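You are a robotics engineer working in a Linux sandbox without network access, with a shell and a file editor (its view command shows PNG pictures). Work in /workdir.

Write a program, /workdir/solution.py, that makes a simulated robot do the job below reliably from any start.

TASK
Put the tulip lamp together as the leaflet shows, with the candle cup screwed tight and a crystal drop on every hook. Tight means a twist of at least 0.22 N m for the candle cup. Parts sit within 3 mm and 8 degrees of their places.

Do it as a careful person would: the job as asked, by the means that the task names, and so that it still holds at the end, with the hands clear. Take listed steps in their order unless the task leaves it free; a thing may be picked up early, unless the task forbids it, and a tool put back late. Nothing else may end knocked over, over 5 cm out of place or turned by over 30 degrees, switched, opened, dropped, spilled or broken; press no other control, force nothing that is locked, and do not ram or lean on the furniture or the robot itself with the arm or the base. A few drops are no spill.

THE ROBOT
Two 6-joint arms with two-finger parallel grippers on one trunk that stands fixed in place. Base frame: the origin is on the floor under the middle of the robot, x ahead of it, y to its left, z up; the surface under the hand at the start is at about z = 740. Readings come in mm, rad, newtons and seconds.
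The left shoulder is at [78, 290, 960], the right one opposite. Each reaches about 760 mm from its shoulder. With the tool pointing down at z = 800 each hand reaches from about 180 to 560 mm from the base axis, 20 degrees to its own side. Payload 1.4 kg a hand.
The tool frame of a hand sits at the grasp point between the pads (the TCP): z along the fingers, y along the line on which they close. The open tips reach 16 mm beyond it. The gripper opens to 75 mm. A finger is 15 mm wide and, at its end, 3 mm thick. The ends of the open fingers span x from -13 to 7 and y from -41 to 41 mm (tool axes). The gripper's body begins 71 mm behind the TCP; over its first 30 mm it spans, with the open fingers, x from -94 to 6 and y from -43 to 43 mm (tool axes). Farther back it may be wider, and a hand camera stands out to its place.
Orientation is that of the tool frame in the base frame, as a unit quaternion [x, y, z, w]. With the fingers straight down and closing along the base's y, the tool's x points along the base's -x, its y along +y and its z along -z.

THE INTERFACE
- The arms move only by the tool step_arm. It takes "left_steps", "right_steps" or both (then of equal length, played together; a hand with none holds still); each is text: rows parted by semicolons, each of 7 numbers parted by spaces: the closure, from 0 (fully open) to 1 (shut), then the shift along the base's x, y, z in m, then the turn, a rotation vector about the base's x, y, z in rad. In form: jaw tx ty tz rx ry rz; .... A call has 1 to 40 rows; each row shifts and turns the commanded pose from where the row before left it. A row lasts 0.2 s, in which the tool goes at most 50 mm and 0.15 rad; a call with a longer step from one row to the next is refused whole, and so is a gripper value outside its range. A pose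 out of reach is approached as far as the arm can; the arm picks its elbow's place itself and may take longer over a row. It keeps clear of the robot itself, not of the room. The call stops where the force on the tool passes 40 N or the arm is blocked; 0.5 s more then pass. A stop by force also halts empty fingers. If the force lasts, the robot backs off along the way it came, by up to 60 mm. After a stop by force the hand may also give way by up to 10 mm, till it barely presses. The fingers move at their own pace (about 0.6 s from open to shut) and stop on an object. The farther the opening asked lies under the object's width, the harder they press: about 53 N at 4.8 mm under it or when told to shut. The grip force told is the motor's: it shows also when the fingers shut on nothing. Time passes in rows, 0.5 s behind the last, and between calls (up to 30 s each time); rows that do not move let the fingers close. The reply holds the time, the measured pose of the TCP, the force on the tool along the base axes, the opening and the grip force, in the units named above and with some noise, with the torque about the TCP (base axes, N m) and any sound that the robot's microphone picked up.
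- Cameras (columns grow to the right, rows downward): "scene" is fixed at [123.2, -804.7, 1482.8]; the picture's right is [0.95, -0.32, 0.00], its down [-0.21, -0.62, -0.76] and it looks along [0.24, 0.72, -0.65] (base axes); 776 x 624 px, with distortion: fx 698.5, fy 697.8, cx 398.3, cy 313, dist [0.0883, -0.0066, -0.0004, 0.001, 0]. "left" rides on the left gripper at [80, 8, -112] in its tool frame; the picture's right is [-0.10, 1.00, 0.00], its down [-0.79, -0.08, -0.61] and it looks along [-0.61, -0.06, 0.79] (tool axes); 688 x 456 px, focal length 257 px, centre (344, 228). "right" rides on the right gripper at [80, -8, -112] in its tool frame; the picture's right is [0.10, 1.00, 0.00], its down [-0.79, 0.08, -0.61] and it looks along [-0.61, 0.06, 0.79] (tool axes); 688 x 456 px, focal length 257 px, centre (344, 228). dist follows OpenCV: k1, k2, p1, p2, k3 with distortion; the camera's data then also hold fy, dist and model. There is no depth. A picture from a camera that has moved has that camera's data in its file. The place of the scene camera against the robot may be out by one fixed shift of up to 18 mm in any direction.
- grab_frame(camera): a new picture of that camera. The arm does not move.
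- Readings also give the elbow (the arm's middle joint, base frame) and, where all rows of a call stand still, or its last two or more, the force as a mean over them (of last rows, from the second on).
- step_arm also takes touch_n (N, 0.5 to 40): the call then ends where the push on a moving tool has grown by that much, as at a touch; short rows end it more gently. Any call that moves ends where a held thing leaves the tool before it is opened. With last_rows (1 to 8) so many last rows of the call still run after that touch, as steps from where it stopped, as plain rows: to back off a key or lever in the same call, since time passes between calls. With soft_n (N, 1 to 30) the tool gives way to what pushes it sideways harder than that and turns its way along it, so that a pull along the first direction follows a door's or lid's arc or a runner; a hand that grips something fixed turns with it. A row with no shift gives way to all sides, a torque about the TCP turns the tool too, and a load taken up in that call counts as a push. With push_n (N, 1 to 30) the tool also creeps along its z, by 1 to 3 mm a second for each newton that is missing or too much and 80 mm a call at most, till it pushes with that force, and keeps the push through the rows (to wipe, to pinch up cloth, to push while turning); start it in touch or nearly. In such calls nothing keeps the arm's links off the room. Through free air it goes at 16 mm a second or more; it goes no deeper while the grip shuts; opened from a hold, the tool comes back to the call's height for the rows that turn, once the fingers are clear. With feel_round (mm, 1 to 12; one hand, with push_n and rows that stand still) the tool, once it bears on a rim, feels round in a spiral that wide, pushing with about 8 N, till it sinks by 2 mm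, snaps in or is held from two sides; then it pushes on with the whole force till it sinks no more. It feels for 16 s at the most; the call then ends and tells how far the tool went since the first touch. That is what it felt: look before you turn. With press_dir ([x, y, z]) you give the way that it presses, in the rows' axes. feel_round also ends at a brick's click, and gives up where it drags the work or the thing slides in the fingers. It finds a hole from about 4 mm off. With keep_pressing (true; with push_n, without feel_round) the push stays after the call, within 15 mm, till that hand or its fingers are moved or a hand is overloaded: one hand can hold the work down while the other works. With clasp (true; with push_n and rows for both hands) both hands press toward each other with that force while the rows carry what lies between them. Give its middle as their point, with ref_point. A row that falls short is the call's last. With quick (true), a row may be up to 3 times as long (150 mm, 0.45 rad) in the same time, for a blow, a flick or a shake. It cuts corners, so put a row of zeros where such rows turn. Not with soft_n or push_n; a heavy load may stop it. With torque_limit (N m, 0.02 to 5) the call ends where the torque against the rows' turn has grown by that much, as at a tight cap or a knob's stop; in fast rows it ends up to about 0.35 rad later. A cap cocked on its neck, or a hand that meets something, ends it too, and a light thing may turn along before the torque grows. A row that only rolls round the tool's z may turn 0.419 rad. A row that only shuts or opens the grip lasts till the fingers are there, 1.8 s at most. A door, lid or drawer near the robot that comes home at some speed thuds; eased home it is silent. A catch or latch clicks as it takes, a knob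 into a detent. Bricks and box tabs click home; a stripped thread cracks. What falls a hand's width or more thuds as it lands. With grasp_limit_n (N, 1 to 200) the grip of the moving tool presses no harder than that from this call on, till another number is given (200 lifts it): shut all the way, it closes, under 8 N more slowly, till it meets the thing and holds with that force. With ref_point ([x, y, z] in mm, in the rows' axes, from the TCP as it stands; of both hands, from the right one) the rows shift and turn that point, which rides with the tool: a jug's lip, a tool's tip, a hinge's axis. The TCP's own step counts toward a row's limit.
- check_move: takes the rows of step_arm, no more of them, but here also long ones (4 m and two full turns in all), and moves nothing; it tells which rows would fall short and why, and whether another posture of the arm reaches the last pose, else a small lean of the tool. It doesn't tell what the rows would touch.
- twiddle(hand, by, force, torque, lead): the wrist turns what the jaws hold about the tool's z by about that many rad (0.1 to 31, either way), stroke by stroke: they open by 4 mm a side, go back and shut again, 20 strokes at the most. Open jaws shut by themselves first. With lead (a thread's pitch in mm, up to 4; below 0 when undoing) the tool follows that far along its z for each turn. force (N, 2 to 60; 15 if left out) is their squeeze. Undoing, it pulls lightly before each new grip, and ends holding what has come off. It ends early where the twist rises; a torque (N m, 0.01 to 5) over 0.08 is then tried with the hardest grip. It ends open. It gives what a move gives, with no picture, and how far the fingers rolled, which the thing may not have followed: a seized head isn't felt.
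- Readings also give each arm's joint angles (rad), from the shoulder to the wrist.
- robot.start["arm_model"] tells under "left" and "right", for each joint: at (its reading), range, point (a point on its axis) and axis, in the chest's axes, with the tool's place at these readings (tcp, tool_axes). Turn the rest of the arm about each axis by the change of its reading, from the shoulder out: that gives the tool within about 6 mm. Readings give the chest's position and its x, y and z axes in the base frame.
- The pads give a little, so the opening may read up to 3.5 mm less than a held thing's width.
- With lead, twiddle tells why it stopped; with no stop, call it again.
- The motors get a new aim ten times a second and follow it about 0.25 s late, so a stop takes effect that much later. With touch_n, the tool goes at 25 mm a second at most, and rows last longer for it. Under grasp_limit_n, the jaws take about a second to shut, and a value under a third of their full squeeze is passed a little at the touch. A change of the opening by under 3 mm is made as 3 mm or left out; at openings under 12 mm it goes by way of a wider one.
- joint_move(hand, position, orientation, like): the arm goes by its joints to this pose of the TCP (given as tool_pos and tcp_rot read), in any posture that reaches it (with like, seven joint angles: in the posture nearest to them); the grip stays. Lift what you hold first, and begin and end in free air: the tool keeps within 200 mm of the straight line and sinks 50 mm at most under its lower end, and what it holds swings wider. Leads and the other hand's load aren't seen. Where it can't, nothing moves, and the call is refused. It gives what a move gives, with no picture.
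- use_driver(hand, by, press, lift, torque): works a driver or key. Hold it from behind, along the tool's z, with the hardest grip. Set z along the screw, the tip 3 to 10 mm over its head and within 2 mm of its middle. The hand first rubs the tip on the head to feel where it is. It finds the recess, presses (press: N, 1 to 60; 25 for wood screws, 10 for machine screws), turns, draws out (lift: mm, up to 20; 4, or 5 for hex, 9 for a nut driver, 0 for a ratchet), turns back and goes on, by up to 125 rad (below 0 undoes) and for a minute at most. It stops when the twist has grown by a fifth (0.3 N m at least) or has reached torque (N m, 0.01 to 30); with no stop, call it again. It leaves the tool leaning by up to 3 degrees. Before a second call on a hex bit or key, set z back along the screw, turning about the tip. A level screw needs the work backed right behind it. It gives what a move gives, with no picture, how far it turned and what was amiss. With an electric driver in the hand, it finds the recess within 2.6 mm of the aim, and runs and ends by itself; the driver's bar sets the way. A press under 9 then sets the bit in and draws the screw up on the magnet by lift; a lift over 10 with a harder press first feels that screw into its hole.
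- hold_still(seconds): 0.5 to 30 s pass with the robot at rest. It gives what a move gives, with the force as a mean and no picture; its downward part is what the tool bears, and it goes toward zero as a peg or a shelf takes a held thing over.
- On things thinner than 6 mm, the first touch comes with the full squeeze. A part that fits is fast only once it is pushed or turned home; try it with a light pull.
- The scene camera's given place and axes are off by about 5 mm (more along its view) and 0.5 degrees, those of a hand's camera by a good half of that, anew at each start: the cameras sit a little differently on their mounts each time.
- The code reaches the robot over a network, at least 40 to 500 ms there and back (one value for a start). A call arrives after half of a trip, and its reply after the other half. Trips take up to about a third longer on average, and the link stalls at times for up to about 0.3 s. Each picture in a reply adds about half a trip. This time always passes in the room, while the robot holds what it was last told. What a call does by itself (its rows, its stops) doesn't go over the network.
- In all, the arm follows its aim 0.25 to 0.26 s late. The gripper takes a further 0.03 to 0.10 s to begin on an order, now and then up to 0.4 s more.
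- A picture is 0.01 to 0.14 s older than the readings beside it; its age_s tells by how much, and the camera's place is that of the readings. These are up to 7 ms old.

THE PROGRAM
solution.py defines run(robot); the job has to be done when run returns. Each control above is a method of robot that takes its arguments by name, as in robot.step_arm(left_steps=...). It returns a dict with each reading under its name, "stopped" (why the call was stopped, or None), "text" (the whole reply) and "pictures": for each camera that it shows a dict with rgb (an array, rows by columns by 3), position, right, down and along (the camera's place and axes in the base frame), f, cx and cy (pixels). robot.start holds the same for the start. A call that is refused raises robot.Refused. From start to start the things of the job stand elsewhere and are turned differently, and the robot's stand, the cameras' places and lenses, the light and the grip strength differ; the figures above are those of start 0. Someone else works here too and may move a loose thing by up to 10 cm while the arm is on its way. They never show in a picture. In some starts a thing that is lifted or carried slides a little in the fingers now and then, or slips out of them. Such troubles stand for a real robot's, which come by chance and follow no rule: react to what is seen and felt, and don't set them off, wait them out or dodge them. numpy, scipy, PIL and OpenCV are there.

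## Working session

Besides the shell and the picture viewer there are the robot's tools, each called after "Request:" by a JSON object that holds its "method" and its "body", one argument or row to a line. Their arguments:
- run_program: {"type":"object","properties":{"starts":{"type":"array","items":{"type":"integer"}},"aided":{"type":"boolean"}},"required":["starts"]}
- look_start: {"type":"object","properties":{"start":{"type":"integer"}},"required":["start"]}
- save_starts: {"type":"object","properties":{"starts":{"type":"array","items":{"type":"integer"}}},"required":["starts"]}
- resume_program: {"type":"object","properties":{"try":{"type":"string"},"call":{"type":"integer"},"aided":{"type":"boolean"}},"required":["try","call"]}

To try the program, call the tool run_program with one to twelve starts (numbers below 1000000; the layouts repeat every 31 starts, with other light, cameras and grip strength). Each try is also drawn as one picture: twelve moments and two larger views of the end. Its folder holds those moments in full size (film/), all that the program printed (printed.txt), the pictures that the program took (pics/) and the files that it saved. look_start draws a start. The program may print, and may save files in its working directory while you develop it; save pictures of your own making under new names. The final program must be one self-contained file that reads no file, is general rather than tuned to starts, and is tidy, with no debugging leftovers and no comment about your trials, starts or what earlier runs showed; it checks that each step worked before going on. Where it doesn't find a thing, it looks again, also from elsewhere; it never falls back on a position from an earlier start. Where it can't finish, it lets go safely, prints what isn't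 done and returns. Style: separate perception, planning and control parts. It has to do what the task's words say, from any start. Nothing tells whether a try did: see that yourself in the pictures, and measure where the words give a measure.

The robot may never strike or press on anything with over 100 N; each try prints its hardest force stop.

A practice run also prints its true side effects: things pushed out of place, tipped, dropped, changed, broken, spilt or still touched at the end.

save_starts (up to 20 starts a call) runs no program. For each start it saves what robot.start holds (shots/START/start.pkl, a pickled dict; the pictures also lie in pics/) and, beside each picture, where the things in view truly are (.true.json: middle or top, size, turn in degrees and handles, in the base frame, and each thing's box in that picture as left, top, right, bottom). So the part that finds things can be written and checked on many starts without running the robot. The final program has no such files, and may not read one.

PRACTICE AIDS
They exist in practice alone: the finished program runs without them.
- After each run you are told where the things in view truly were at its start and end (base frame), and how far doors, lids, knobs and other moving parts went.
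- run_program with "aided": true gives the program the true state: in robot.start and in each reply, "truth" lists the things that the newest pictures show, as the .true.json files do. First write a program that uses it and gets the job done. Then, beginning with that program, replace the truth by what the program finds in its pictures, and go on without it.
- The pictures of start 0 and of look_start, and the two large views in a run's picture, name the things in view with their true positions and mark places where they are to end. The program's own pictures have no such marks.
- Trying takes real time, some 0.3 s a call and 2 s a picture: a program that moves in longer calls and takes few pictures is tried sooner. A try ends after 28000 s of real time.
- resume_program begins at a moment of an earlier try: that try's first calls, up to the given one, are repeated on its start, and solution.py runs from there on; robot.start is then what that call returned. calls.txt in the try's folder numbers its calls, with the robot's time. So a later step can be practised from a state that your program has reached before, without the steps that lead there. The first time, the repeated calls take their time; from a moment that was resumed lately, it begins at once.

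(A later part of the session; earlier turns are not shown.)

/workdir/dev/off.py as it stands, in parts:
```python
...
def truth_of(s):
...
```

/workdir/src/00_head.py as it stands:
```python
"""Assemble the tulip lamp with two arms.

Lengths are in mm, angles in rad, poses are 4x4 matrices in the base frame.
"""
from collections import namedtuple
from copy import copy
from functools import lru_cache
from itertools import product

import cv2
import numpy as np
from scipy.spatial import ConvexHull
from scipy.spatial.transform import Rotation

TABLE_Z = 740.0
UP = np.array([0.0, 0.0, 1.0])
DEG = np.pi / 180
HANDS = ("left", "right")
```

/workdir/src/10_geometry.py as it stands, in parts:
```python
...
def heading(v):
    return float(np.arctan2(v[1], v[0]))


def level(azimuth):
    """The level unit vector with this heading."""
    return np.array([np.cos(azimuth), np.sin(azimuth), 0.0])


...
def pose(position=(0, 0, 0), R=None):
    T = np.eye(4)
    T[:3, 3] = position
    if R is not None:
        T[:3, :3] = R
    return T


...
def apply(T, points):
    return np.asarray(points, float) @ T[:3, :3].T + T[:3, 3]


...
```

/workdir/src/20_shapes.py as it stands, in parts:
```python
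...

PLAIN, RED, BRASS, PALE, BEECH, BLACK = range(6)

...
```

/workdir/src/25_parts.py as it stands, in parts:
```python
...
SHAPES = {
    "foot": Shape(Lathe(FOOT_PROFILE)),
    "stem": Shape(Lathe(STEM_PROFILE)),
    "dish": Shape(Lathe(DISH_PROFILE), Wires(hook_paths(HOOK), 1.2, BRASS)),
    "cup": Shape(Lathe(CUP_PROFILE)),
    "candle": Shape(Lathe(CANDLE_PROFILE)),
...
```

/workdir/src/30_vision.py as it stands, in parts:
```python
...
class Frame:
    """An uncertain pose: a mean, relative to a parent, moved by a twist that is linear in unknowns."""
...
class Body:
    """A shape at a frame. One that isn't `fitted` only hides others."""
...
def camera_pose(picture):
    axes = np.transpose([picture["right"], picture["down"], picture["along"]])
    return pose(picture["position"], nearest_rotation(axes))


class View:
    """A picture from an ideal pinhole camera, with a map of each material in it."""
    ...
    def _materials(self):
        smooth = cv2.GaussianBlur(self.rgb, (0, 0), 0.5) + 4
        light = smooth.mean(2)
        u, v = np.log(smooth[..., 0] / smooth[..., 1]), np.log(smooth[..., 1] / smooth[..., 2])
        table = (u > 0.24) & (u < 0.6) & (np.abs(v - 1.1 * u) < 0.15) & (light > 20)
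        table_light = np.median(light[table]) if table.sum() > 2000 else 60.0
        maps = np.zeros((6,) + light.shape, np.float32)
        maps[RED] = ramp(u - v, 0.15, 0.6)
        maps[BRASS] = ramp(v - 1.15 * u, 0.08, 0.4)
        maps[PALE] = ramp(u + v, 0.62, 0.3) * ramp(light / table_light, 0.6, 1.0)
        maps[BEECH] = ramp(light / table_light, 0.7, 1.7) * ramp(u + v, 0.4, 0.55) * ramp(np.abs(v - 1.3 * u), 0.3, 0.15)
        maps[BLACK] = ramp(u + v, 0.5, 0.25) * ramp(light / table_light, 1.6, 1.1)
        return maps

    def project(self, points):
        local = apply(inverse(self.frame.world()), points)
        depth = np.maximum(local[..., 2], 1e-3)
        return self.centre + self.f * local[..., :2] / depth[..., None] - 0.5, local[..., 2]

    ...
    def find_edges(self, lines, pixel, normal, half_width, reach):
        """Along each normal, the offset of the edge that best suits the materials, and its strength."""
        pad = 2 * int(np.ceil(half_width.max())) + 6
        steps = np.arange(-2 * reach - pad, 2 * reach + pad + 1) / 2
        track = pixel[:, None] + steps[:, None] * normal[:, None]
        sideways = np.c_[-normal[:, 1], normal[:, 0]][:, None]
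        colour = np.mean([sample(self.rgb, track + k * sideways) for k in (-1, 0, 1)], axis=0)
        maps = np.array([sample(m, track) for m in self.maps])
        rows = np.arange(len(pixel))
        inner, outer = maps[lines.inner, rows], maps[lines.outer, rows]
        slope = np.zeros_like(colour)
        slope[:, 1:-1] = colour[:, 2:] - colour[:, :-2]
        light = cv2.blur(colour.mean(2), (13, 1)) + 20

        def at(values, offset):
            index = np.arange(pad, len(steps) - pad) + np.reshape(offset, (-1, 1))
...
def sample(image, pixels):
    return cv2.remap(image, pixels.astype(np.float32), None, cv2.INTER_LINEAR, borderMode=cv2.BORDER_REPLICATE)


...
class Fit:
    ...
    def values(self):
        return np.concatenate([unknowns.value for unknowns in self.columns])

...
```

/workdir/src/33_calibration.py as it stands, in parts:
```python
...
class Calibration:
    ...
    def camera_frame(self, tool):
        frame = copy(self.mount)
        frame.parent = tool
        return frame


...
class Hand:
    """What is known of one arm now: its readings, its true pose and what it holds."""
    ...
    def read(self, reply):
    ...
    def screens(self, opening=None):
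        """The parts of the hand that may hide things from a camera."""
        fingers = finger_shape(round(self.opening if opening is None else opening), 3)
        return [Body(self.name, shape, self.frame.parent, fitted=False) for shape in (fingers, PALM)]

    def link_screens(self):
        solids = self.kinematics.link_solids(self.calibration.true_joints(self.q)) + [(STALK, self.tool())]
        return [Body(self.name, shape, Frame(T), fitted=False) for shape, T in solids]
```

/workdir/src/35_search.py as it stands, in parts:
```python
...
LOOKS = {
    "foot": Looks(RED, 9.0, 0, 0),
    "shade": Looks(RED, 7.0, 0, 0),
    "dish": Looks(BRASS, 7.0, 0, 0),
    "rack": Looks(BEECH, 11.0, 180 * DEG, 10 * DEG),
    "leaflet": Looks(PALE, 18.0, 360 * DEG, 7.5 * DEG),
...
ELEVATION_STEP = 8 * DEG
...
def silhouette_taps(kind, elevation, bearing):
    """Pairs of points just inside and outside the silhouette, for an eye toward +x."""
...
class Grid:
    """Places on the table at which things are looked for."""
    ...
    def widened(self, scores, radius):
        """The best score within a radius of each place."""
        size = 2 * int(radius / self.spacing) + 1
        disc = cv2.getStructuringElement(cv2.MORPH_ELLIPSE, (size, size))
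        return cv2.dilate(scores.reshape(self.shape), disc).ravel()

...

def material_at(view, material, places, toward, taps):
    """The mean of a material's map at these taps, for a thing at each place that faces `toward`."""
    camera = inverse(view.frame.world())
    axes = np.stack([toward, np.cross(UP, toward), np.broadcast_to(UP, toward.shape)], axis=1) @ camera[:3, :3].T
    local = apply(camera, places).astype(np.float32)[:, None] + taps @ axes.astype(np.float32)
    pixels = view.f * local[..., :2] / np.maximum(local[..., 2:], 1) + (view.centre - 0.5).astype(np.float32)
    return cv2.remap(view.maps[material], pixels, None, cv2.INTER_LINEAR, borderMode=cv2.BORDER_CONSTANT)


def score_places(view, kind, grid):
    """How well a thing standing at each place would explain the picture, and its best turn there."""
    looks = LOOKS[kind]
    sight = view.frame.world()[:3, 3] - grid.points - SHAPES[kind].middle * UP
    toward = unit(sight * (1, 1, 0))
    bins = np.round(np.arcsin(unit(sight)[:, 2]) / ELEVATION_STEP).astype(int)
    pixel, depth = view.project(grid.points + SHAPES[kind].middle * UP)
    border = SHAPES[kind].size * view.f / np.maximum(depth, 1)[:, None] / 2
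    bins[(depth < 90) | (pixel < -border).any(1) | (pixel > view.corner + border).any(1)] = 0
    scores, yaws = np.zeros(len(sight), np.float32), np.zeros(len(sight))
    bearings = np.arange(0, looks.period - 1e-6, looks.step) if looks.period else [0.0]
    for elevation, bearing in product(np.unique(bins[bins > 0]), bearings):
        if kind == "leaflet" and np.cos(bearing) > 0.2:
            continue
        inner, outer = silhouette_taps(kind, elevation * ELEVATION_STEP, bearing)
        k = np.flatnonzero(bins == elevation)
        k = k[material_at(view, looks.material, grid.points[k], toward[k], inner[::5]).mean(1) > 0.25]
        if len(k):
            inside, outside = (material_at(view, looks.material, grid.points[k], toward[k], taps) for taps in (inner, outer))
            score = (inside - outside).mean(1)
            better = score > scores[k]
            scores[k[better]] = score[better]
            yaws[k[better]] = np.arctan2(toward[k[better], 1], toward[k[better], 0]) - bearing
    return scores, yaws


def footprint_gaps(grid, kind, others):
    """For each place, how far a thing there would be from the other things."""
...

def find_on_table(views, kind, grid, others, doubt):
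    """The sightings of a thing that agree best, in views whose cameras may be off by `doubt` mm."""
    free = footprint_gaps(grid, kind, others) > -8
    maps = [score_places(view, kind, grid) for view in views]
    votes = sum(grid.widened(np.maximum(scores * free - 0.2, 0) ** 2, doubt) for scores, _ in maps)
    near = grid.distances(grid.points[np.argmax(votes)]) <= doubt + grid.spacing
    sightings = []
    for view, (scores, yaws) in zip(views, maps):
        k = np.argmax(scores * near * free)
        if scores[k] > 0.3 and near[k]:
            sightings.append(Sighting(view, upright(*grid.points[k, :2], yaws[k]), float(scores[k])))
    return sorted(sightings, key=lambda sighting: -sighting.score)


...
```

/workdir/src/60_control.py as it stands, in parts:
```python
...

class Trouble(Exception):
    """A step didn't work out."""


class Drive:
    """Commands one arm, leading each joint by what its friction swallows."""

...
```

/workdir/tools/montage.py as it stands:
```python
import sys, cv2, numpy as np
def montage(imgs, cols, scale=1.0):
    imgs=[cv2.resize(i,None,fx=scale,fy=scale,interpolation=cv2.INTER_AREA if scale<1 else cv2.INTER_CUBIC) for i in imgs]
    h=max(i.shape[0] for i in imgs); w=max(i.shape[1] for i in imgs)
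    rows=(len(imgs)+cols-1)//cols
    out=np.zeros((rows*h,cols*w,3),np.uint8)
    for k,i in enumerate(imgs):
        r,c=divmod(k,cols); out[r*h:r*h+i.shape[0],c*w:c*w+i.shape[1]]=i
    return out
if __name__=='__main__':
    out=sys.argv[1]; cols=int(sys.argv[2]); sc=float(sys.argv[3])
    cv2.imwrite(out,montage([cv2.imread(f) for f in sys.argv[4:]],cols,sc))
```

```bash
cd /workdir; cat dev/off.py dev/harness.py dev/t_det.py dev/p_survey.py build.sh; ls runs; ls runs/014_start31 runs/014_start31/pics
```

```text
"offline helpers"
import glob,pickle,json,sys,time
for f in sorted(glob.glob('/workdir/src/*.py')): exec(compile(open(f).read(),f,'exec'))
sys.path.insert(0,'/workdir/tools'); sys.path.insert(0,'/workdir/dev')
from montage import montage
np.set_printoptions(precision=2,suppress=True,linewidth=200)
NAMES={'lamp foot':'foot','lamp stem':'stem','drip dish':'dish','crystal drop':'drop','stub candle':'candle','tulip shade':'shade','candle cup':'cup','prism rack':'rack','candle block':'block','leaflet':'leaflet'}
def truth_of(s):
    T={}
    for c in ('scene','left','right'):
        for t in json.load(open(f'/workdir/shots/{s%31}/pics/000_{c}.true.json'))['things']: T[(t['name'],tuple(t['centre']))]=t
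    out=[]
    for t in T.values():
        n=NAMES[t['name']]; yaw=t['yaw']*DEG+(np.pi/2 if n in('rack','leaflet') else 0)
        out.append((n,upright(t['centre'][0],t['centre'][1],yaw,t['foot_top_z'][0])))
    return out
def draw(view,fit=None,bodies=None,z=3,crop=None,flip=True,gain=1.4):
    im=cv2.resize(np.clip(view.rgb[...,::-1]*gain,0,255).astype(np.uint8),None,fx=z,fy=z,interpolation=cv2.INTER_CUBIC)
    P=lambda p:(int(round((p[0]+.5)*z-.5)),int(round((p[1]+.5)*z-.5)))
    if fit is not None:
        for m in fit.matches:
            if m.view is view:
                e,_,px,_=fit.residuals(m)
                for p,t,s,ee in zip(px,m.target,m.strength,e):
                    cv2.circle(im,P(p),1 if z>2 else 0,(0,255,0) if s>0.3 and abs(ee)<1.2 else (255,80,0),-1)
    for b in bodies or []:
        for p in view.visible_outline(b,bodies)[1]: cv2.circle(im,P(p),1 if z>2 else 0,(255,255,0),-1)
    if crop is not None:
        x,y,r=crop; im=cv2.getRectSubPix(im,(int(2*r*z),int(2*r*z)),(float(x*z),float(y*z)))
    return np.ascontiguousarray(im[::-1,::-1]) if flip else im
def tool_of(r,h): return pose(r[h+'_tool_pos'],Rotation.from_quat(r[h+'_tcp_rot']).as_matrix())
# ---- development harness (never part of the final program) ----
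import pickle, time, os, sys
np.set_printoptions(precision=1, suppress=True, linewidth=200)
_LOG = open('log.txt', 'w', buffering=1)
class Recorder:
    """Logs every call so that a run can be replayed offline."""
    def __init__(s, robot, n=0):
        s.robot, s.start, s.Refused, s.n = robot, robot.start, robot.Refused, n
        s.out = open('calls.pkl', 'wb'); s.keep('start', {}, robot.start); s.truth = {}; s.clock = 0
    def keep(s, name, args, reply):
        r = dict(reply); r['pictures'] = {c: {k: v for k, v in p.items() if k != 'rgb'} for c, p in reply.get('pictures', {}).items()}
        pickle.dump((s.n, name, args, r), s.out); s.out.flush()
    def __getattr__(s, name):
        def call(**args):
            reply = getattr(s.robot, name)(**args); s.n += 1; s.keep(name, args, reply)
            s.clock = reply.get('clock', s.clock)
            if name == 'grab_frame' and 'truth' in reply: s.truth = reply['truth']
            if reply.get('stopped') or name == 'twiddle' or 'feel_round' in args or 'sound' in reply.get('text', '') or 'heard' in reply.get('text', ''):
                note('REPLY', name, reply.get('stopped'), '|', ' '.join(l for l in reply.get('text', '').split('\n') if not l.startswith(('left_', 'right_', 'chest', 'clock')))[:400])
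            return reply
        return call
REC = None
def note(*a):
    print('%4d %5.0fs %4.0fc' % (REC.n if REC else 0, REC.clock if REC else 0, time.process_time()), *a, file=_LOG)
exec(open('/workdir/dev/off.py').read())
grid=Grid((190,-640),(980,640)); t0=time.time()
for s in range(31):
    S=pickle.load(open(f'shots/{s}/start.pkl','rb')); V=[View(S['pictures'][c]) for c in ('scene','left','right')]
    T=dict(truth_of(s)); found=[]; o=[]
    for kind in LOOKS:
        sg=find_on_table(V,kind,grid,found,40)
        if sg: found.append(Body(kind,SHAPES[kind],Frame(sg[0].pose)))
        e=np.linalg.norm(sg[0].pose[:2,3]-T[kind][:2,3]) if sg and kind in T else -1
        o.append('%s %s%3d %-8s'%(kind[:2],'!' if e>45 or not sg else ' ',e,','.join('%d'%(x.score*100) for x in sg)))
    print('%2d'%s,' '.join(o))
print((time.time()-t0)/31)
def run(robot):
    global REC
    REC=robot=Recorder(robot)
    hands=[Hand(h,robot.start) for h in HANDS]; M=Motion(robot,hands)
    for h in hands: M.jaws(h,0)
    for (x,y,z),az,tilt,roll in (((330,140,1040),-30,32,0),((450,330,1040),-30,35,0),((340,330,1060),10,25,-20),((250,400,1000),-10,5,0)):
        for h in hands:
            q=h.kinematics.joints(pose((x,y*h.side,z),tool_axes(az*DEG*h.side,tilt*DEG,roll*DEG*h.side))); note(q,h.kinematics.slack(q))
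            M.follow(h,list(np.linspace(h.q,q,8)[1:]),200)
        for h in hands: robot.grab_frame(camera=h.name)
    robot.grab_frame(camera='scene')
#!/bin/bash
# build.sh [dev files...]: concatenates the sources (and optional dev code) into solution.py
cd /workdir
python3 - "$@" <<'P'
import sys,glob
parts=[open(f).read().strip('\n') for f in sorted(glob.glob('src/*.py'))+sys.argv[1:]]
open('solution.py','w').write('\n\n\n'.join(parts)+'\n')
P
python3 -m py_compile solution.py && rm -rf __pycache__ && wc -l solution.py
003_start0
004_start0
005_start0
006_start0
007_start0
007_start29
007_start7
008_start29
008_start7
009_start29
009_start7
010_start12
010_start7
011_start7
012_start12
013_start12
014_start31
014_start32
014_start36
014_start37
014_start44
014_start45
014_start51
014_start52
014_start53
014_start54
014_start60
014_start61
runs/014_start31:
calls.pkl
calls.txt
film
film.png
log.txt
pics
printed.txt
solution.py

runs/014_start31/pics:
000_left.json
000_left.png
000_right.json
000_right.png
000_scene.json
000_scene.png
006_left.json
006_left.png
007_right.json
007_right.png
011_left.json
011_left.png
012_right.json
012_right.png
016_left.json
016_left.png
017_right.json
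017_right.png
021_left.json
021_left.png
022_right.json
022_right.png
023_scene.json
023_scene.png
```

View /workdir/start0/pics/000_scene.png

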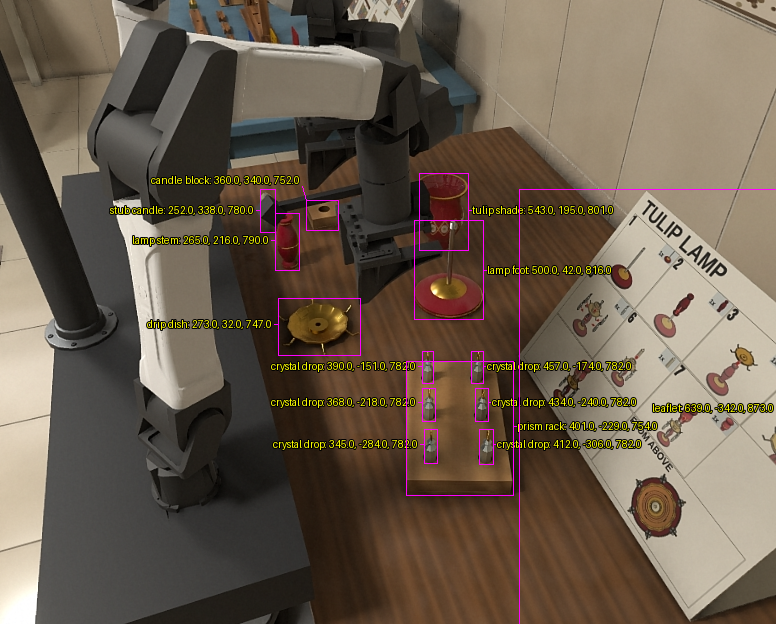

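```bash
cd /workdir; cat tools/montage.py; python3 tools/montage.py view/m.png 3 0.75 runs/014_start31/pics/0{06,07,11,12,16,17,21,22,23}*.png; cat shots/0/pics/000_scene.true.json | head -c 1500
```

```text
import sys, cv2, numpy as np
def montage(imgs, cols, scale=1.0):
    imgs=[cv2.resize(i,None,fx=scale,fy=scale,interpolation=cv2.INTER_AREA if scale<1 else cv2.INTER_CUBIC) for i in imgs]
    h=max(i.shape[0] for i in imgs); w=max(i.shape[1] for i in imgs)
    rows=(len(imgs)+cols-1)//cols
    out=np.zeros((rows*h,cols*w,3),np.uint8)
    for k,i in enumerate(imgs):
        r,c=divmod(k,cols); out[r*h:r*h+i.shape[0],c*w:c*w+i.shape[1]]=i
    return out
if __name__=='__main__':
    out=sys.argv[1]; cols=int(sys.argv[2]); sc=float(sys.argv[3])
    cv2.imwrite(out,montage([cv2.imread(f) for f in sys.argv[4:]],cols,sc))
{"time_s": 0.0, "things": [{"name": "lamp foot", "centre": [500.0, 42.0, 816.0], "size": [116.0, 116.0, 152.0], "yaw": -99.0, "tilt": 0, "foot_top_z": [740.0, 892.0], "box": [414, 220, 483, 319]}, {"name": "lamp stem", "centre": [265.0, 216.0, 790.0], "size": [40.0, 40.0, 100.0], "yaw": 54.0, "tilt": 0, "foot_top_z": [740.0, 840.0], "box": [275, 213, 299, 270]}, {"name": "drip dish", "centre": [273.0, 32.0, 747.0], "size": [142.0, 125.0, 14.0], "yaw": 25.0, "tilt": 0, "foot_top_z": [740.0, 754.0], "box": [278, 298, 360, 355]}, {"name": "crystal drop", "centre": [390.0, -151.0, 782.0], "size": [16.0, 16.0, 74.0], "yaw": -19.0, "tilt": 0, "foot_top_z": [745.0, 819.0], "box": [422, 351, 433, 383]}, {"name": "crystal drop", "centre": [368.0, -218.0, 782.0], "size": [16.0, 16.0, 74.0], "yaw": -19.0, "tilt": 0, "foot_top_z": [745.0, 819.0], "box": [422, 388, 435, 421]}, {"name": "crystal drop", "centre": [345.0, -284.0, 782.0], "size": [16.0, 16.0, 74.0], "yaw":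 -19.0, "tilt": 0, "foot_top_z": [745.0, 819.0], "box": [424, 429, 437, 463]}, {"name": "crystal drop", "centre": [457.0, -174.0, 782.0], "size": [16.0, 16.0, 74.0], "yaw": -19.0, "tilt": 0, "foot_top_z": [745.0, 819.0], "box": [471, 351, 483, 383]}, {"name": "crystal drop", "centre": [434.0, -240.0, 782.0], "size": [16.0, 16.0, 74.0], "yaw": -19.0, "tilt": 0, "foot_top_z": [745.0, 819.0], "box": [475, 388, 488, 421]}, {"name": "crystal drop", "centre": [412.0, -306.0, 782.0], "size": [16.0, 16.0, 74.0], "yaw": -19.0, "tilt"
```

View /workdir/view/m.png

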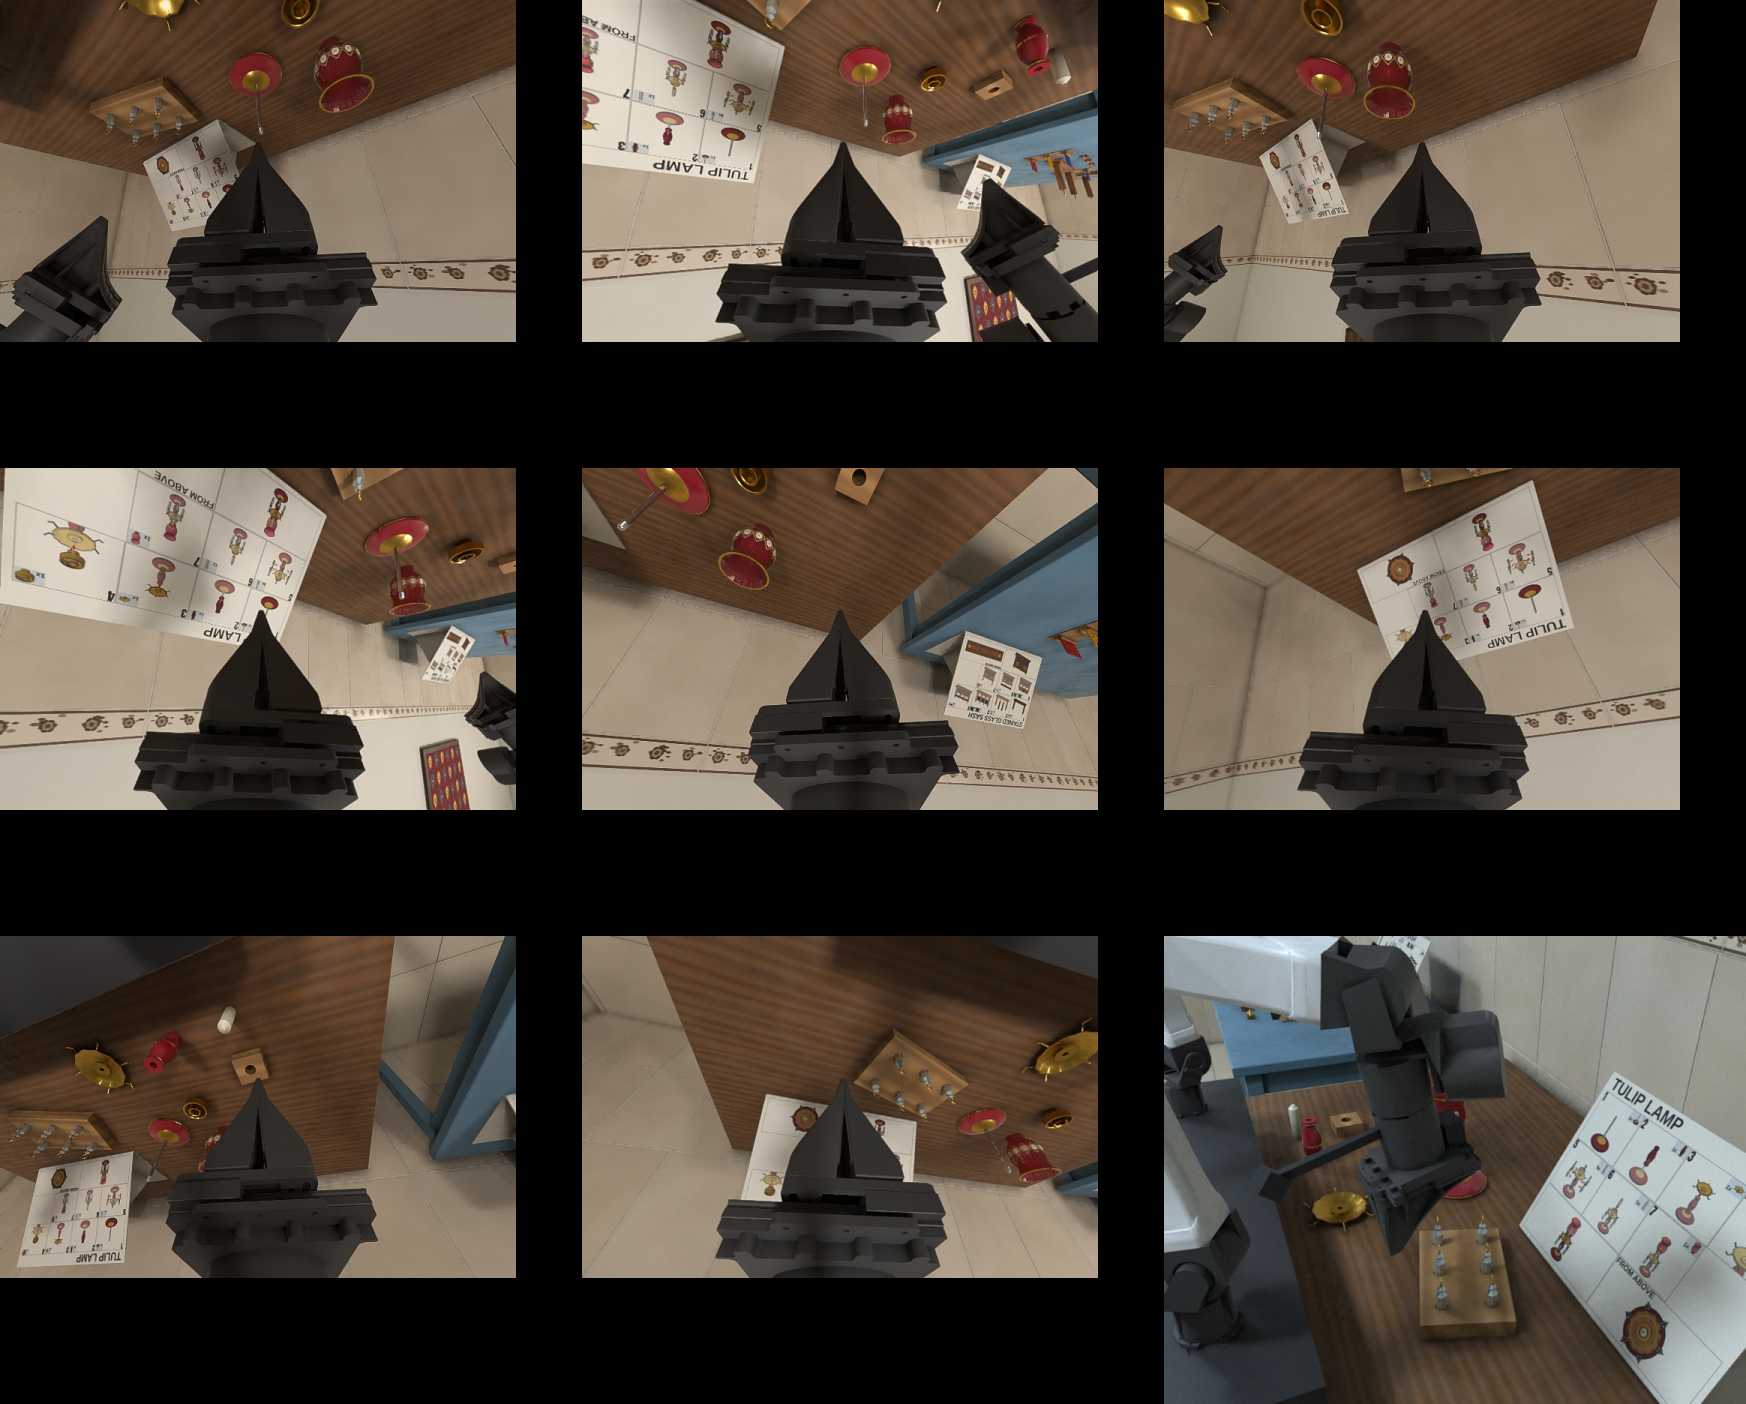

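```bash
cd /workdir; cat >> dev/off.py <<'E'
def load_calls(run):
    out=[]
    with open(f'{run}/calls.pkl','rb') as f:
        while True:
            try: out.append(pickle.load(f))
            except Exception: return out
def with_rgb(run,n,reply):
    r=dict(reply); r['pictures']={c:dict(p,rgb=cv2.imread(f'{run}/pics/{n:03d}_{c}.png')[...,::-1].copy()) for c,p in reply['pictures'].items()}
    return r
def survey_views(run):
    C=load_calls(run); S=with_rgb(run,0,C[0][3]); H={h:Hand(h,S) for h in HANDS}; V=[]
    scene=Frame(camera_pose(S['pictures']['scene']),(12,12,12,.012,.012,.012))
    for n,name,args,r in C:
        if name in('start','grab_frame'):
            r=with_rgb(run,n,r)
            for c,p in r['pictures'].items():
                v=View(p,scene if c=='scene' else H[c].calibration.camera_frame(H[c].frame.parent)); v.name=f'{n}{c[0]}'
                v.screens=[b for h in H.values() for b in h.screens()+h.link_screens()]
                V.append(v)
        else:
            for h in H.values(): h.read(r)
    return H,V
E
cat > dev/t_det2.py <<'E'
exec(open('/workdir/dev/off.py').read())
grid=Grid((190,-640),(980,640),8); t0=time.time()
runs=sorted(glob.glob('runs/014_*'))
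for run in runs:
    s=int(run.split('start')[1]); H,V=survey_views(run)
    T=dict(truth_of(s)); found=[]; o=[]
    for kind in LOOKS:
        sg=find_on_table(V,kind,grid,found,40)
        if sg: found.append(Body(kind,SHAPES[kind],Frame(sg[0].pose)))
        e=np.linalg.norm(sg[0].pose[:2,3]-T[kind][:2,3]) if sg and kind in T else -1
        o.append('%s %s%3d %-12s'%(kind[:2],'!' if e>45 or not sg else ' ',e,','.join('%d'%(x.score*100) for x in sg[:3])+'/%d'%len(sg)))
    print('%2d'%s,' '.join(o))
print((time.time()-t0)/len(runs))
E
python3 dev/t_det2.py
```

```text
[ WARN:0@0.485] global loadsave.cpp:275 findDecoder imread_('runs/014_start31/pics/005_left.png'): can't open/read file: check file path/integrity
Traceback (most recent call last):
  File "/workdir/dev/t_det2.py", line 5, in <module>
    s=int(run.split('start')[1]); H,V=survey_views(run)
                                      ~~~~~~~~~~~~^^^^^
  File "<string>", line 46, in survey_views
  File "<string>", line 39, in with_rgb
TypeError: 'NoneType' object is not subscriptable
```

```bash
cd /workdir; cut -c1-110 runs/014_start31/calls.txt | head -30; cat runs/014_start31/pics/006_left.json | head -c 600
```

```text
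1 1.5 s step_arm
2 3.1 s step_arm
3 6.2 s step_arm
4 9.4 s step_arm
5 9.7 s grab_frame
6 10.0 s grab_frame
7 12.9 s step_arm
8 15.7 s step_arm
9 16.0 s grab_frame
10 16.4 s grab_frame
11 20.1 s step_arm
12 23.7 s step_arm
13 23.9 s grab_frame
14 24.3 s grab_frame
15 27.2 s step_arm
16 30.0 s step_arm
17 30.2 s grab_frame
18 30.6 s grab_frame
19 31.1 s grab_frame
{"position": [225.1, 210.3, 1093.4], "right": [0.5654, 0.8229, 0.0564], "down": [0.2516, -0.2372, 0.9383], "along": [0.7855, -0.5164, -0.3411], "f": 256.6, "cx": 344.0, "cy": 228.0, "age_s": 0.025}
```

```bash
cd /workdir; python3 - <<'E'
s=open('dev/off.py').read()
s=s.replace('''            except Exception: return out
''','''            except Exception: break
    files=[f for f in sorted(glob.glob(f'{run}/pics/*.png'),key=lambda f:int(f.split('/')[-1].split('_')[0])) if '/000_' not in f]
    for n,name,args,r in out:
        for c,p in r.get('pictures',{}).items():
            p['file']=f'{run}/pics/000_{c}.png' if name=='start' else (files.pop(0) if files else None)
    return out
''')
s=s.replace("cv2.imread(f'{run}/pics/{n:03d}_{c}.png')","cv2.imread(p['file'])")
open('dev/off.py','w').write(s)
E
python3 dev/t_det2.py
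```

```text
31 fo   10 99,89,84/11  sh    8 63,61,61/6   di   15 93,91,90/8   ra   19 47,43,40/7   le !605 95,91,88/9   st    9 92,92,88/6   cu   14 88,85,81/9   bl   12 58,48,35/5   ca    6 99,71,46/6  
32 fo    7 97,96,95/11  sh   19 67,66,65/9   di    5 88,87,86/10  ra   12 59,54,46/8   le ! 67 88,81,72/11  st    7 94,86,85/10  cu    9 86,85,83/11  bl    7 59,55,49/6   ca    7 99,99,98/8  
36 fo    8 99,99,84/12  sh   22 71,68,67/8   di   41 90,89,88/11  ra   10 50,46,46/3   le   -1 86,80,78/9   st   14 90,86,76/7   cu   26 98,90,89/10  bl   24 38,37,34/5   ca   25 98,81,80/10 
37 fo   20 99,97,96/11  sh ! 74 69,66,65/8   di   31 96,92,89/10  ra    9 56,52,41/5   le   -1 89,86,57/8   st   12 94,94,90/10  cu   14 78,77,75/8   bl   15 54,50,46/5   ca   13 99,95,77/7  
44 fo   13 98,97,79/10  sh   10 73,69,68/11  di   20 87,85,83/9   ra    8 49,44,43/4   le   -1 73,69,62/8   st   10 88,87,84/10  cu   20 88,84,84/10  bl   -1 56,55,42/5   ca    4 97,93,85/10 
45 fo   13 99,97,85/11  sh   14 71,70,70/10  di   12 95,94,93/7   ra   24 48,46,43/8   le !233 94,92,81/7   st    4 95,88,82/9   cu    5 78,78,76/7   bl    2 41,41,39/3   ca    9 95,94,91/8  
51 fo   11 90,88,87/12  sh   23 75,74,71/9   di   24 94,92,90/10  ra   12 50,38,38/5   le   -1 90,70,61/11  st   26 86,84,83/12  cu    7 86,86,83/7   bl !956 43,37,30/3   ca   33 88,73,65/6  
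52 fo   11 98,98,96/12  sh   31 74,66,65/7   di   12 92,91,90/10  ra    9 45,43,38/5   le !261 94,91,71/7   st    6 94,91,86/6   cu   11 81,81,78/10  bl    4 52,47,45/4   ca   18 100,77,74/6 
53 fo   15 99,97,91/9   sh ! 51 71,70,67/12  di   16 90,89,87/10  ra   17 55,46,40/4   le !277 91,84,81/9   st   24 95,92,91/8   cu   14 89,89,80/5   bl   18 54,53,53/4   ca    9 99,98,70/6  
54 fo ! 51 91,90,85/11  sh   20 77,75,70/9   di   14 93,90,88/10  ra   30 43,42,40/8   le !339 82,82,70/6   st   19 92,89,88/10  cu   24 88,86/2      bl   15 54,40,39/6   ca   21 78,74,73/7  
60 fo   16 91,88,87/11  sh   30 75,68,67/10  di   23 94,89,88/10  ra   15 44,37,35/5   le   -1 68,66,66/11  st   28 89,86,83/8   cu   32 83,82,82/9   bl   26 66,34,30/3   ca   16 83,75,75/9  
61 fo   17 99,99,93/10  sh   34 71,62,60/9   di   30 90,90,89/9   ra   33 57,56,54/8   le   -1 85,84,61/10  st   26 87,86,85/10  cu    5 92,91,88/9   bl   26 42,42,37/4   ca   22 99,96,87/9  
13.746082683404287
```

```bash
cd /workdir; cat > dev/t_top.py <<'E'
exec(open('/workdir/dev/off.py').read())
for s in range(31):
    T=dict(truth_of(s))
    if 'leaflet' in T: print(s,T['leaflet'][:2,3],round(heading(T['leaflet'][:,0])/DEG),end=' | ')
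grid=Grid((100,-750),(1100,750),4); ims=[]
for run in sorted(glob.glob('runs/014_*')):
    s=int(run.split('start')[1]); H,V=survey_views(run); wood=np.zeros(len(grid.points)); n=np.zeros(len(grid.points)); col=np.zeros((len(n),3))
    for v in V:
        px,d=v.project(grid.points); ok=(d>50)&(px>0).all(1)&(px<v.corner).all(1)
        c=sample(v.rgb,px.reshape(grid.shape+(2,))).reshape(-1,3)+4; u,w=np.log(c[:,0]/c[:,1]),np.log(c[:,1]/c[:,2])
        isw=(u>.24)&(u<.6)&(np.abs(w-1.1*u)<.15)&ok
        pale=(u+w<.45)&(c.mean(1)>70)&ok
        wood+=isw; n+=pale
    im=np.stack([n*30,wood*30,wood*60],1).clip(0,255).astype(np.uint8).reshape(grid.shape+(3,))
    im=np.ascontiguousarray(im[::-1,::-1])
    for k,T in truth_of(s):
        P=lambda p:(int((750-p[1])/4),int((1100-p[0])/4))
        if k=='leaflet': cv2.line(im,P(apply(T,(-96,-210,0))),P(apply(T,(-96,210,0))),(255,255,255),1)
        else: cv2.circle(im,P(T[:3,3]),2,(0,0,0),-1)
    cv2.putText(im,str(s%31),(5,20),0,.6,(255,255,255)); ims.append(im)
cv2.imwrite('view/m.png',montage(ims,4,1))
E
python3 dev/t_top.py
```

```text
0 [ 639. -342.] -1 | 1 [ 771. -214.] 1 | 2 [ 727. -351.] 1 | 14 [ 681. -288.] -16 | 21 [ 763. -295.] -4 | 22 [ 753. -351.] -1 | 23 [ 644. -379.] -1 | 
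```

View /workdir/view/m.png

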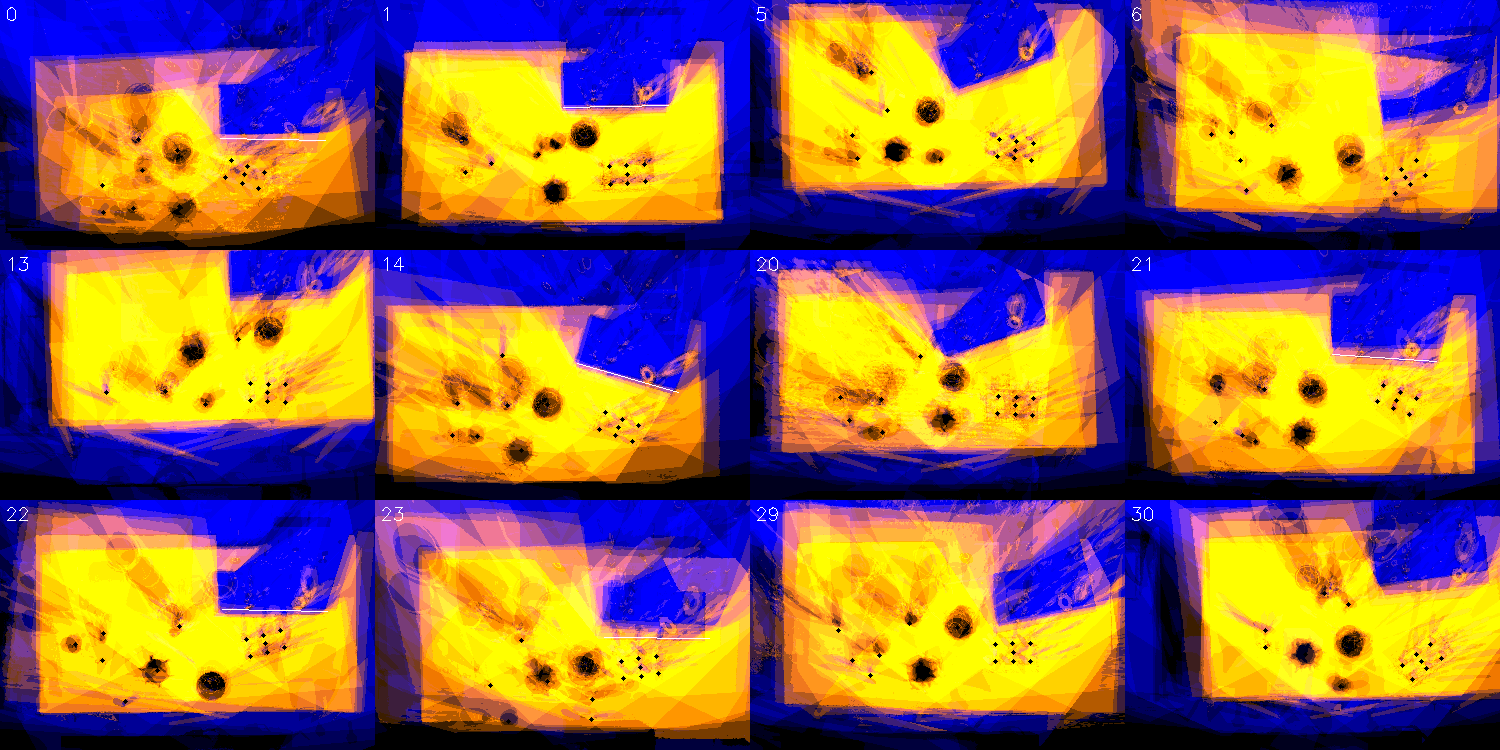

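```bash
cd /workdir
python3 - <<'E'
s=open('src/20_shapes.py').read()
s=s.replace("PLAIN, RED, BRASS, PALE, BEECH, BLACK = range(6)","PLAIN, RED, BRASS, PALE, BEECH, BLACK, WALNUT = range(7)")
open('src/20_shapes.py','w').write(s)
s=open('src/30_vision.py').read()
s=s.replace("maps = np.zeros((6,) + light.shape, np.float32)","maps = np.zeros((7,) + light.shape, np.float32)\n        maps[WALNUT] = table")
s=s.replace("maps = np.array([sample(m, track) for m in self.maps])","maps = np.array([sample(m, track) for m in self.maps[:WALNUT]])")
open('src/30_vision.py','w').write(s)
s=open('src/35_search.py').read()
s=s.replace('''def material_at(''','''class TableTop:
    """The extent of the table: the hull of the places where the pictures show its wood."""

    def __init__(self, views):
        self.grid = Grid((120, -760), (1120, 760), 8.0)
        votes = np.zeros(self.grid.shape)
        for view in views:
            pixels, depth = view.project(self.grid.points.reshape(self.grid.shape + (3,)))
            in_sight = (depth > 50) & (pixels > 0).all(2) & (pixels < view.corner).all(2)
            votes += in_sight * (sample(view.maps[WALNUT], pixels) - 0.7 * sample(view.maps[PALE], pixels))
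        wood = cv2.morphologyEx(np.uint8(votes > 0.8), cv2.MORPH_OPEN, np.ones((5, 5)))
        patches = cv2.findContours(wood, cv2.RETR_EXTERNAL, cv2.CHAIN_APPROX_SIMPLE)[0]
        if not patches:
            raise Trouble("the table isn't in sight")
        corners = max(patches, key=cv2.contourArea)[:, 0, ::-1] * self.grid.spacing + self.grid.points[0, :2]
        self.sides = ConvexHull(corners).equations

    def margin(self, points):
        """How far points lie within the table's edge."""
        return -(np.asarray(points)[..., :2] @ self.sides[:, :2].T + self.sides[:, 2]).max(-1)


def material_at(''')
s=s.replace('''def score_places(view, kind, grid):''','''def score_places(view, kind, grid, free):''')
s=s.replace('''    bins[(depth < 90) |''','''    bins[~free | (depth < 90) |''')
s=s.replace('''def find_on_table(views, kind, grid, others, doubt):''','''def find_on_table(views, kind, grid, table, others, doubt):''')
s=s.replace('''    free = footprint_gaps(grid, kind, others) > -8
    maps = [score_places(view, kind, grid) for view in views]
    votes = sum(grid.widened(np.maximum(scores * free - 0.2, 0) ** 2, doubt) for scores, _ in maps)''','''    free = (footprint_gaps(grid, kind, others) > -8) & (table.margin(grid.points) > (40 if kind == "leaflet" else -10))
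    maps = [score_places(view, kind, grid, free) for view in views]
    votes = sum(grid.widened(np.maximum(scores - 0.2, 0) ** 2, doubt) for scores, _ in maps)''')
s=s.replace("np.argmax(scores * near * free)","np.argmax(scores * near)")
s=s.replace('''        if kind == "leaflet" and np.cos(bearing) > 0.2:
            continue
        inner, outer = silhouette_taps(kind, elevation * ELEVATION_STEP, bearing)
        k = np.flatnonzero(bins == elevation)
''','''        k = np.flatnonzero(bins == elevation)
        if kind == "leaflet":                                   # it faces the robot
            k = k[toward[k] @ level(bearing) > np.cos(40 * DEG)]
        if not len(k):
            continue
        inner, outer = silhouette_taps(kind, elevation * ELEVATION_STEP, bearing)
''')
open('src/35_search.py','w').write(s)
s=open('src/60_control.py').read()
s=s.replace('''class Trouble(Exception):
    """A step didn't work out."""


''','')
open('src/60_control.py','w').write(s)
s=open('src/00_head.py').read().rstrip('\n')
s+='''


class Trouble(Exception):
    """A step didn't work out."""
'''
open('src/00_head.py','w').write(s)
s=open('dev/t_det2.py').read()
s=s.replace("found=[]; o=[]","found=[]; o=[]; table=TableTop(V)").replace("kind,grid,found","kind,grid,table,found").replace("(980,640)","(1060,640)")
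open('dev/t_det2.py','w').write(s)
E
python3 dev/t_det2.py
```

```text
31 fo   10 99,89,84/11  sh    8 63,61,61/6   di   15 93,91,90/8   ra   19 47,43,40/7   le    9 67,64,60/11  st    9 92,92,88/6   cu   14 88,85,81/9   bl   12 58,48,35/5   ca    6 99,71,46/6  
32 fo    7 97,96,95/11  sh   19 67,66,65/9   di    5 88,87,86/10  ra   12 59,54,46/8   le   30 81,62,57/10  st    7 94,86,85/10  cu    9 86,85,83/11  bl    7 59,55,49/6   ca    7 99,99,98/8  
36 fo    8 99,99,84/12  sh   22 71,68,67/8   di   41 90,89,88/11  ra   10 50,46,46/3   le   -1 61,61,54/9   st   14 90,86,76/7   cu   26 98,90,89/10  bl   24 38,37,34/5   ca   25 98,81,80/10 
37 fo   20 99,97,96/11  sh ! 74 69,66,65/8   di   31 96,92,89/10  ra    9 56,52,41/5   le   -1 89,86,57/9   st   12 94,94,90/10  cu   14 78,77,75/8   bl   15 54,50,46/5   ca   13 99,95,77/7  
44 fo   13 98,97,79/10  sh   10 73,69,68/11  di   20 87,85,83/9   ra    8 49,44,43/4   le   -1 57,56,54/9   st   10 88,87,84/10  cu   20 88,84,84/10  bl   -1 56,55,42/5   ca    4 97,93,85/10 
45 fo   13 99,97,85/11  sh   14 71,70,70/10  di   12 95,94,93/7   ra   24 48,46,43/8   le ! 99 61,53,51/10  st    4 95,88,82/9   cu    5 78,78,76/7   bl    2 41,41,39/3   ca    9 95,94,91/8  
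51 fo   11 90,88,87/12  sh   23 75,74,71/9   di   24 94,92,90/10  ra   12 50,38,38/5   le   -1 70,61,52/9   st   26 86,84,83/12  cu    7 86,86,83/7   bl !974 42,40/2      ca   33 88,73,65/6  
52 fo   11 98,98,96/12  sh   31 74,66,65/7   di   12 92,91,90/10  ra    9 45,43,38/5   le ! 63 71,57,55/9   st    6 94,91,86/6   cu   11 81,81,78/10  bl    4 52,47,45/4   ca   18 100,77,74/6 
53 fo   15 99,97,91/9   sh ! 51 71,70,67/12  di   16 90,89,87/10  ra   17 55,46,40/4   le   24 60,60,59/10  st   24 95,92,91/8   cu   14 89,89,80/5   bl   18 54,53,53/4   ca    9 99,98,70/6  
54 fo ! 51 91,90,85/11  sh   20 77,75,70/9   di   14 93,90,88/10  ra   30 43,42,40/8   le   43 58,56,54/11  st   19 92,89,88/10  cu   24 88,86/2      bl   15 54,40,39/6   ca   21 78,74,73/7  
60 fo   16 91,88,87/11  sh   30 75,68,67/10  di   23 94,89,88/10  ra   15 44,37,35/5   le   -1 68,66,66/10  st   28 89,86,83/8   cu   32 83,82,82/9   bl   26 66,34,30/3   ca   16 83,75,75/9  
61 fo   17 99,99,93/10  sh   34 71,62,60/9   di   30 90,90,89/9   ra   33 57,56,54/8   le   -1 62,57,54/9   st   26 87,86,85/10  cu    5 92,91,88/9   bl   26 42,42,37/4   ca   22 99,96,87/9  
6.116789201895396
```

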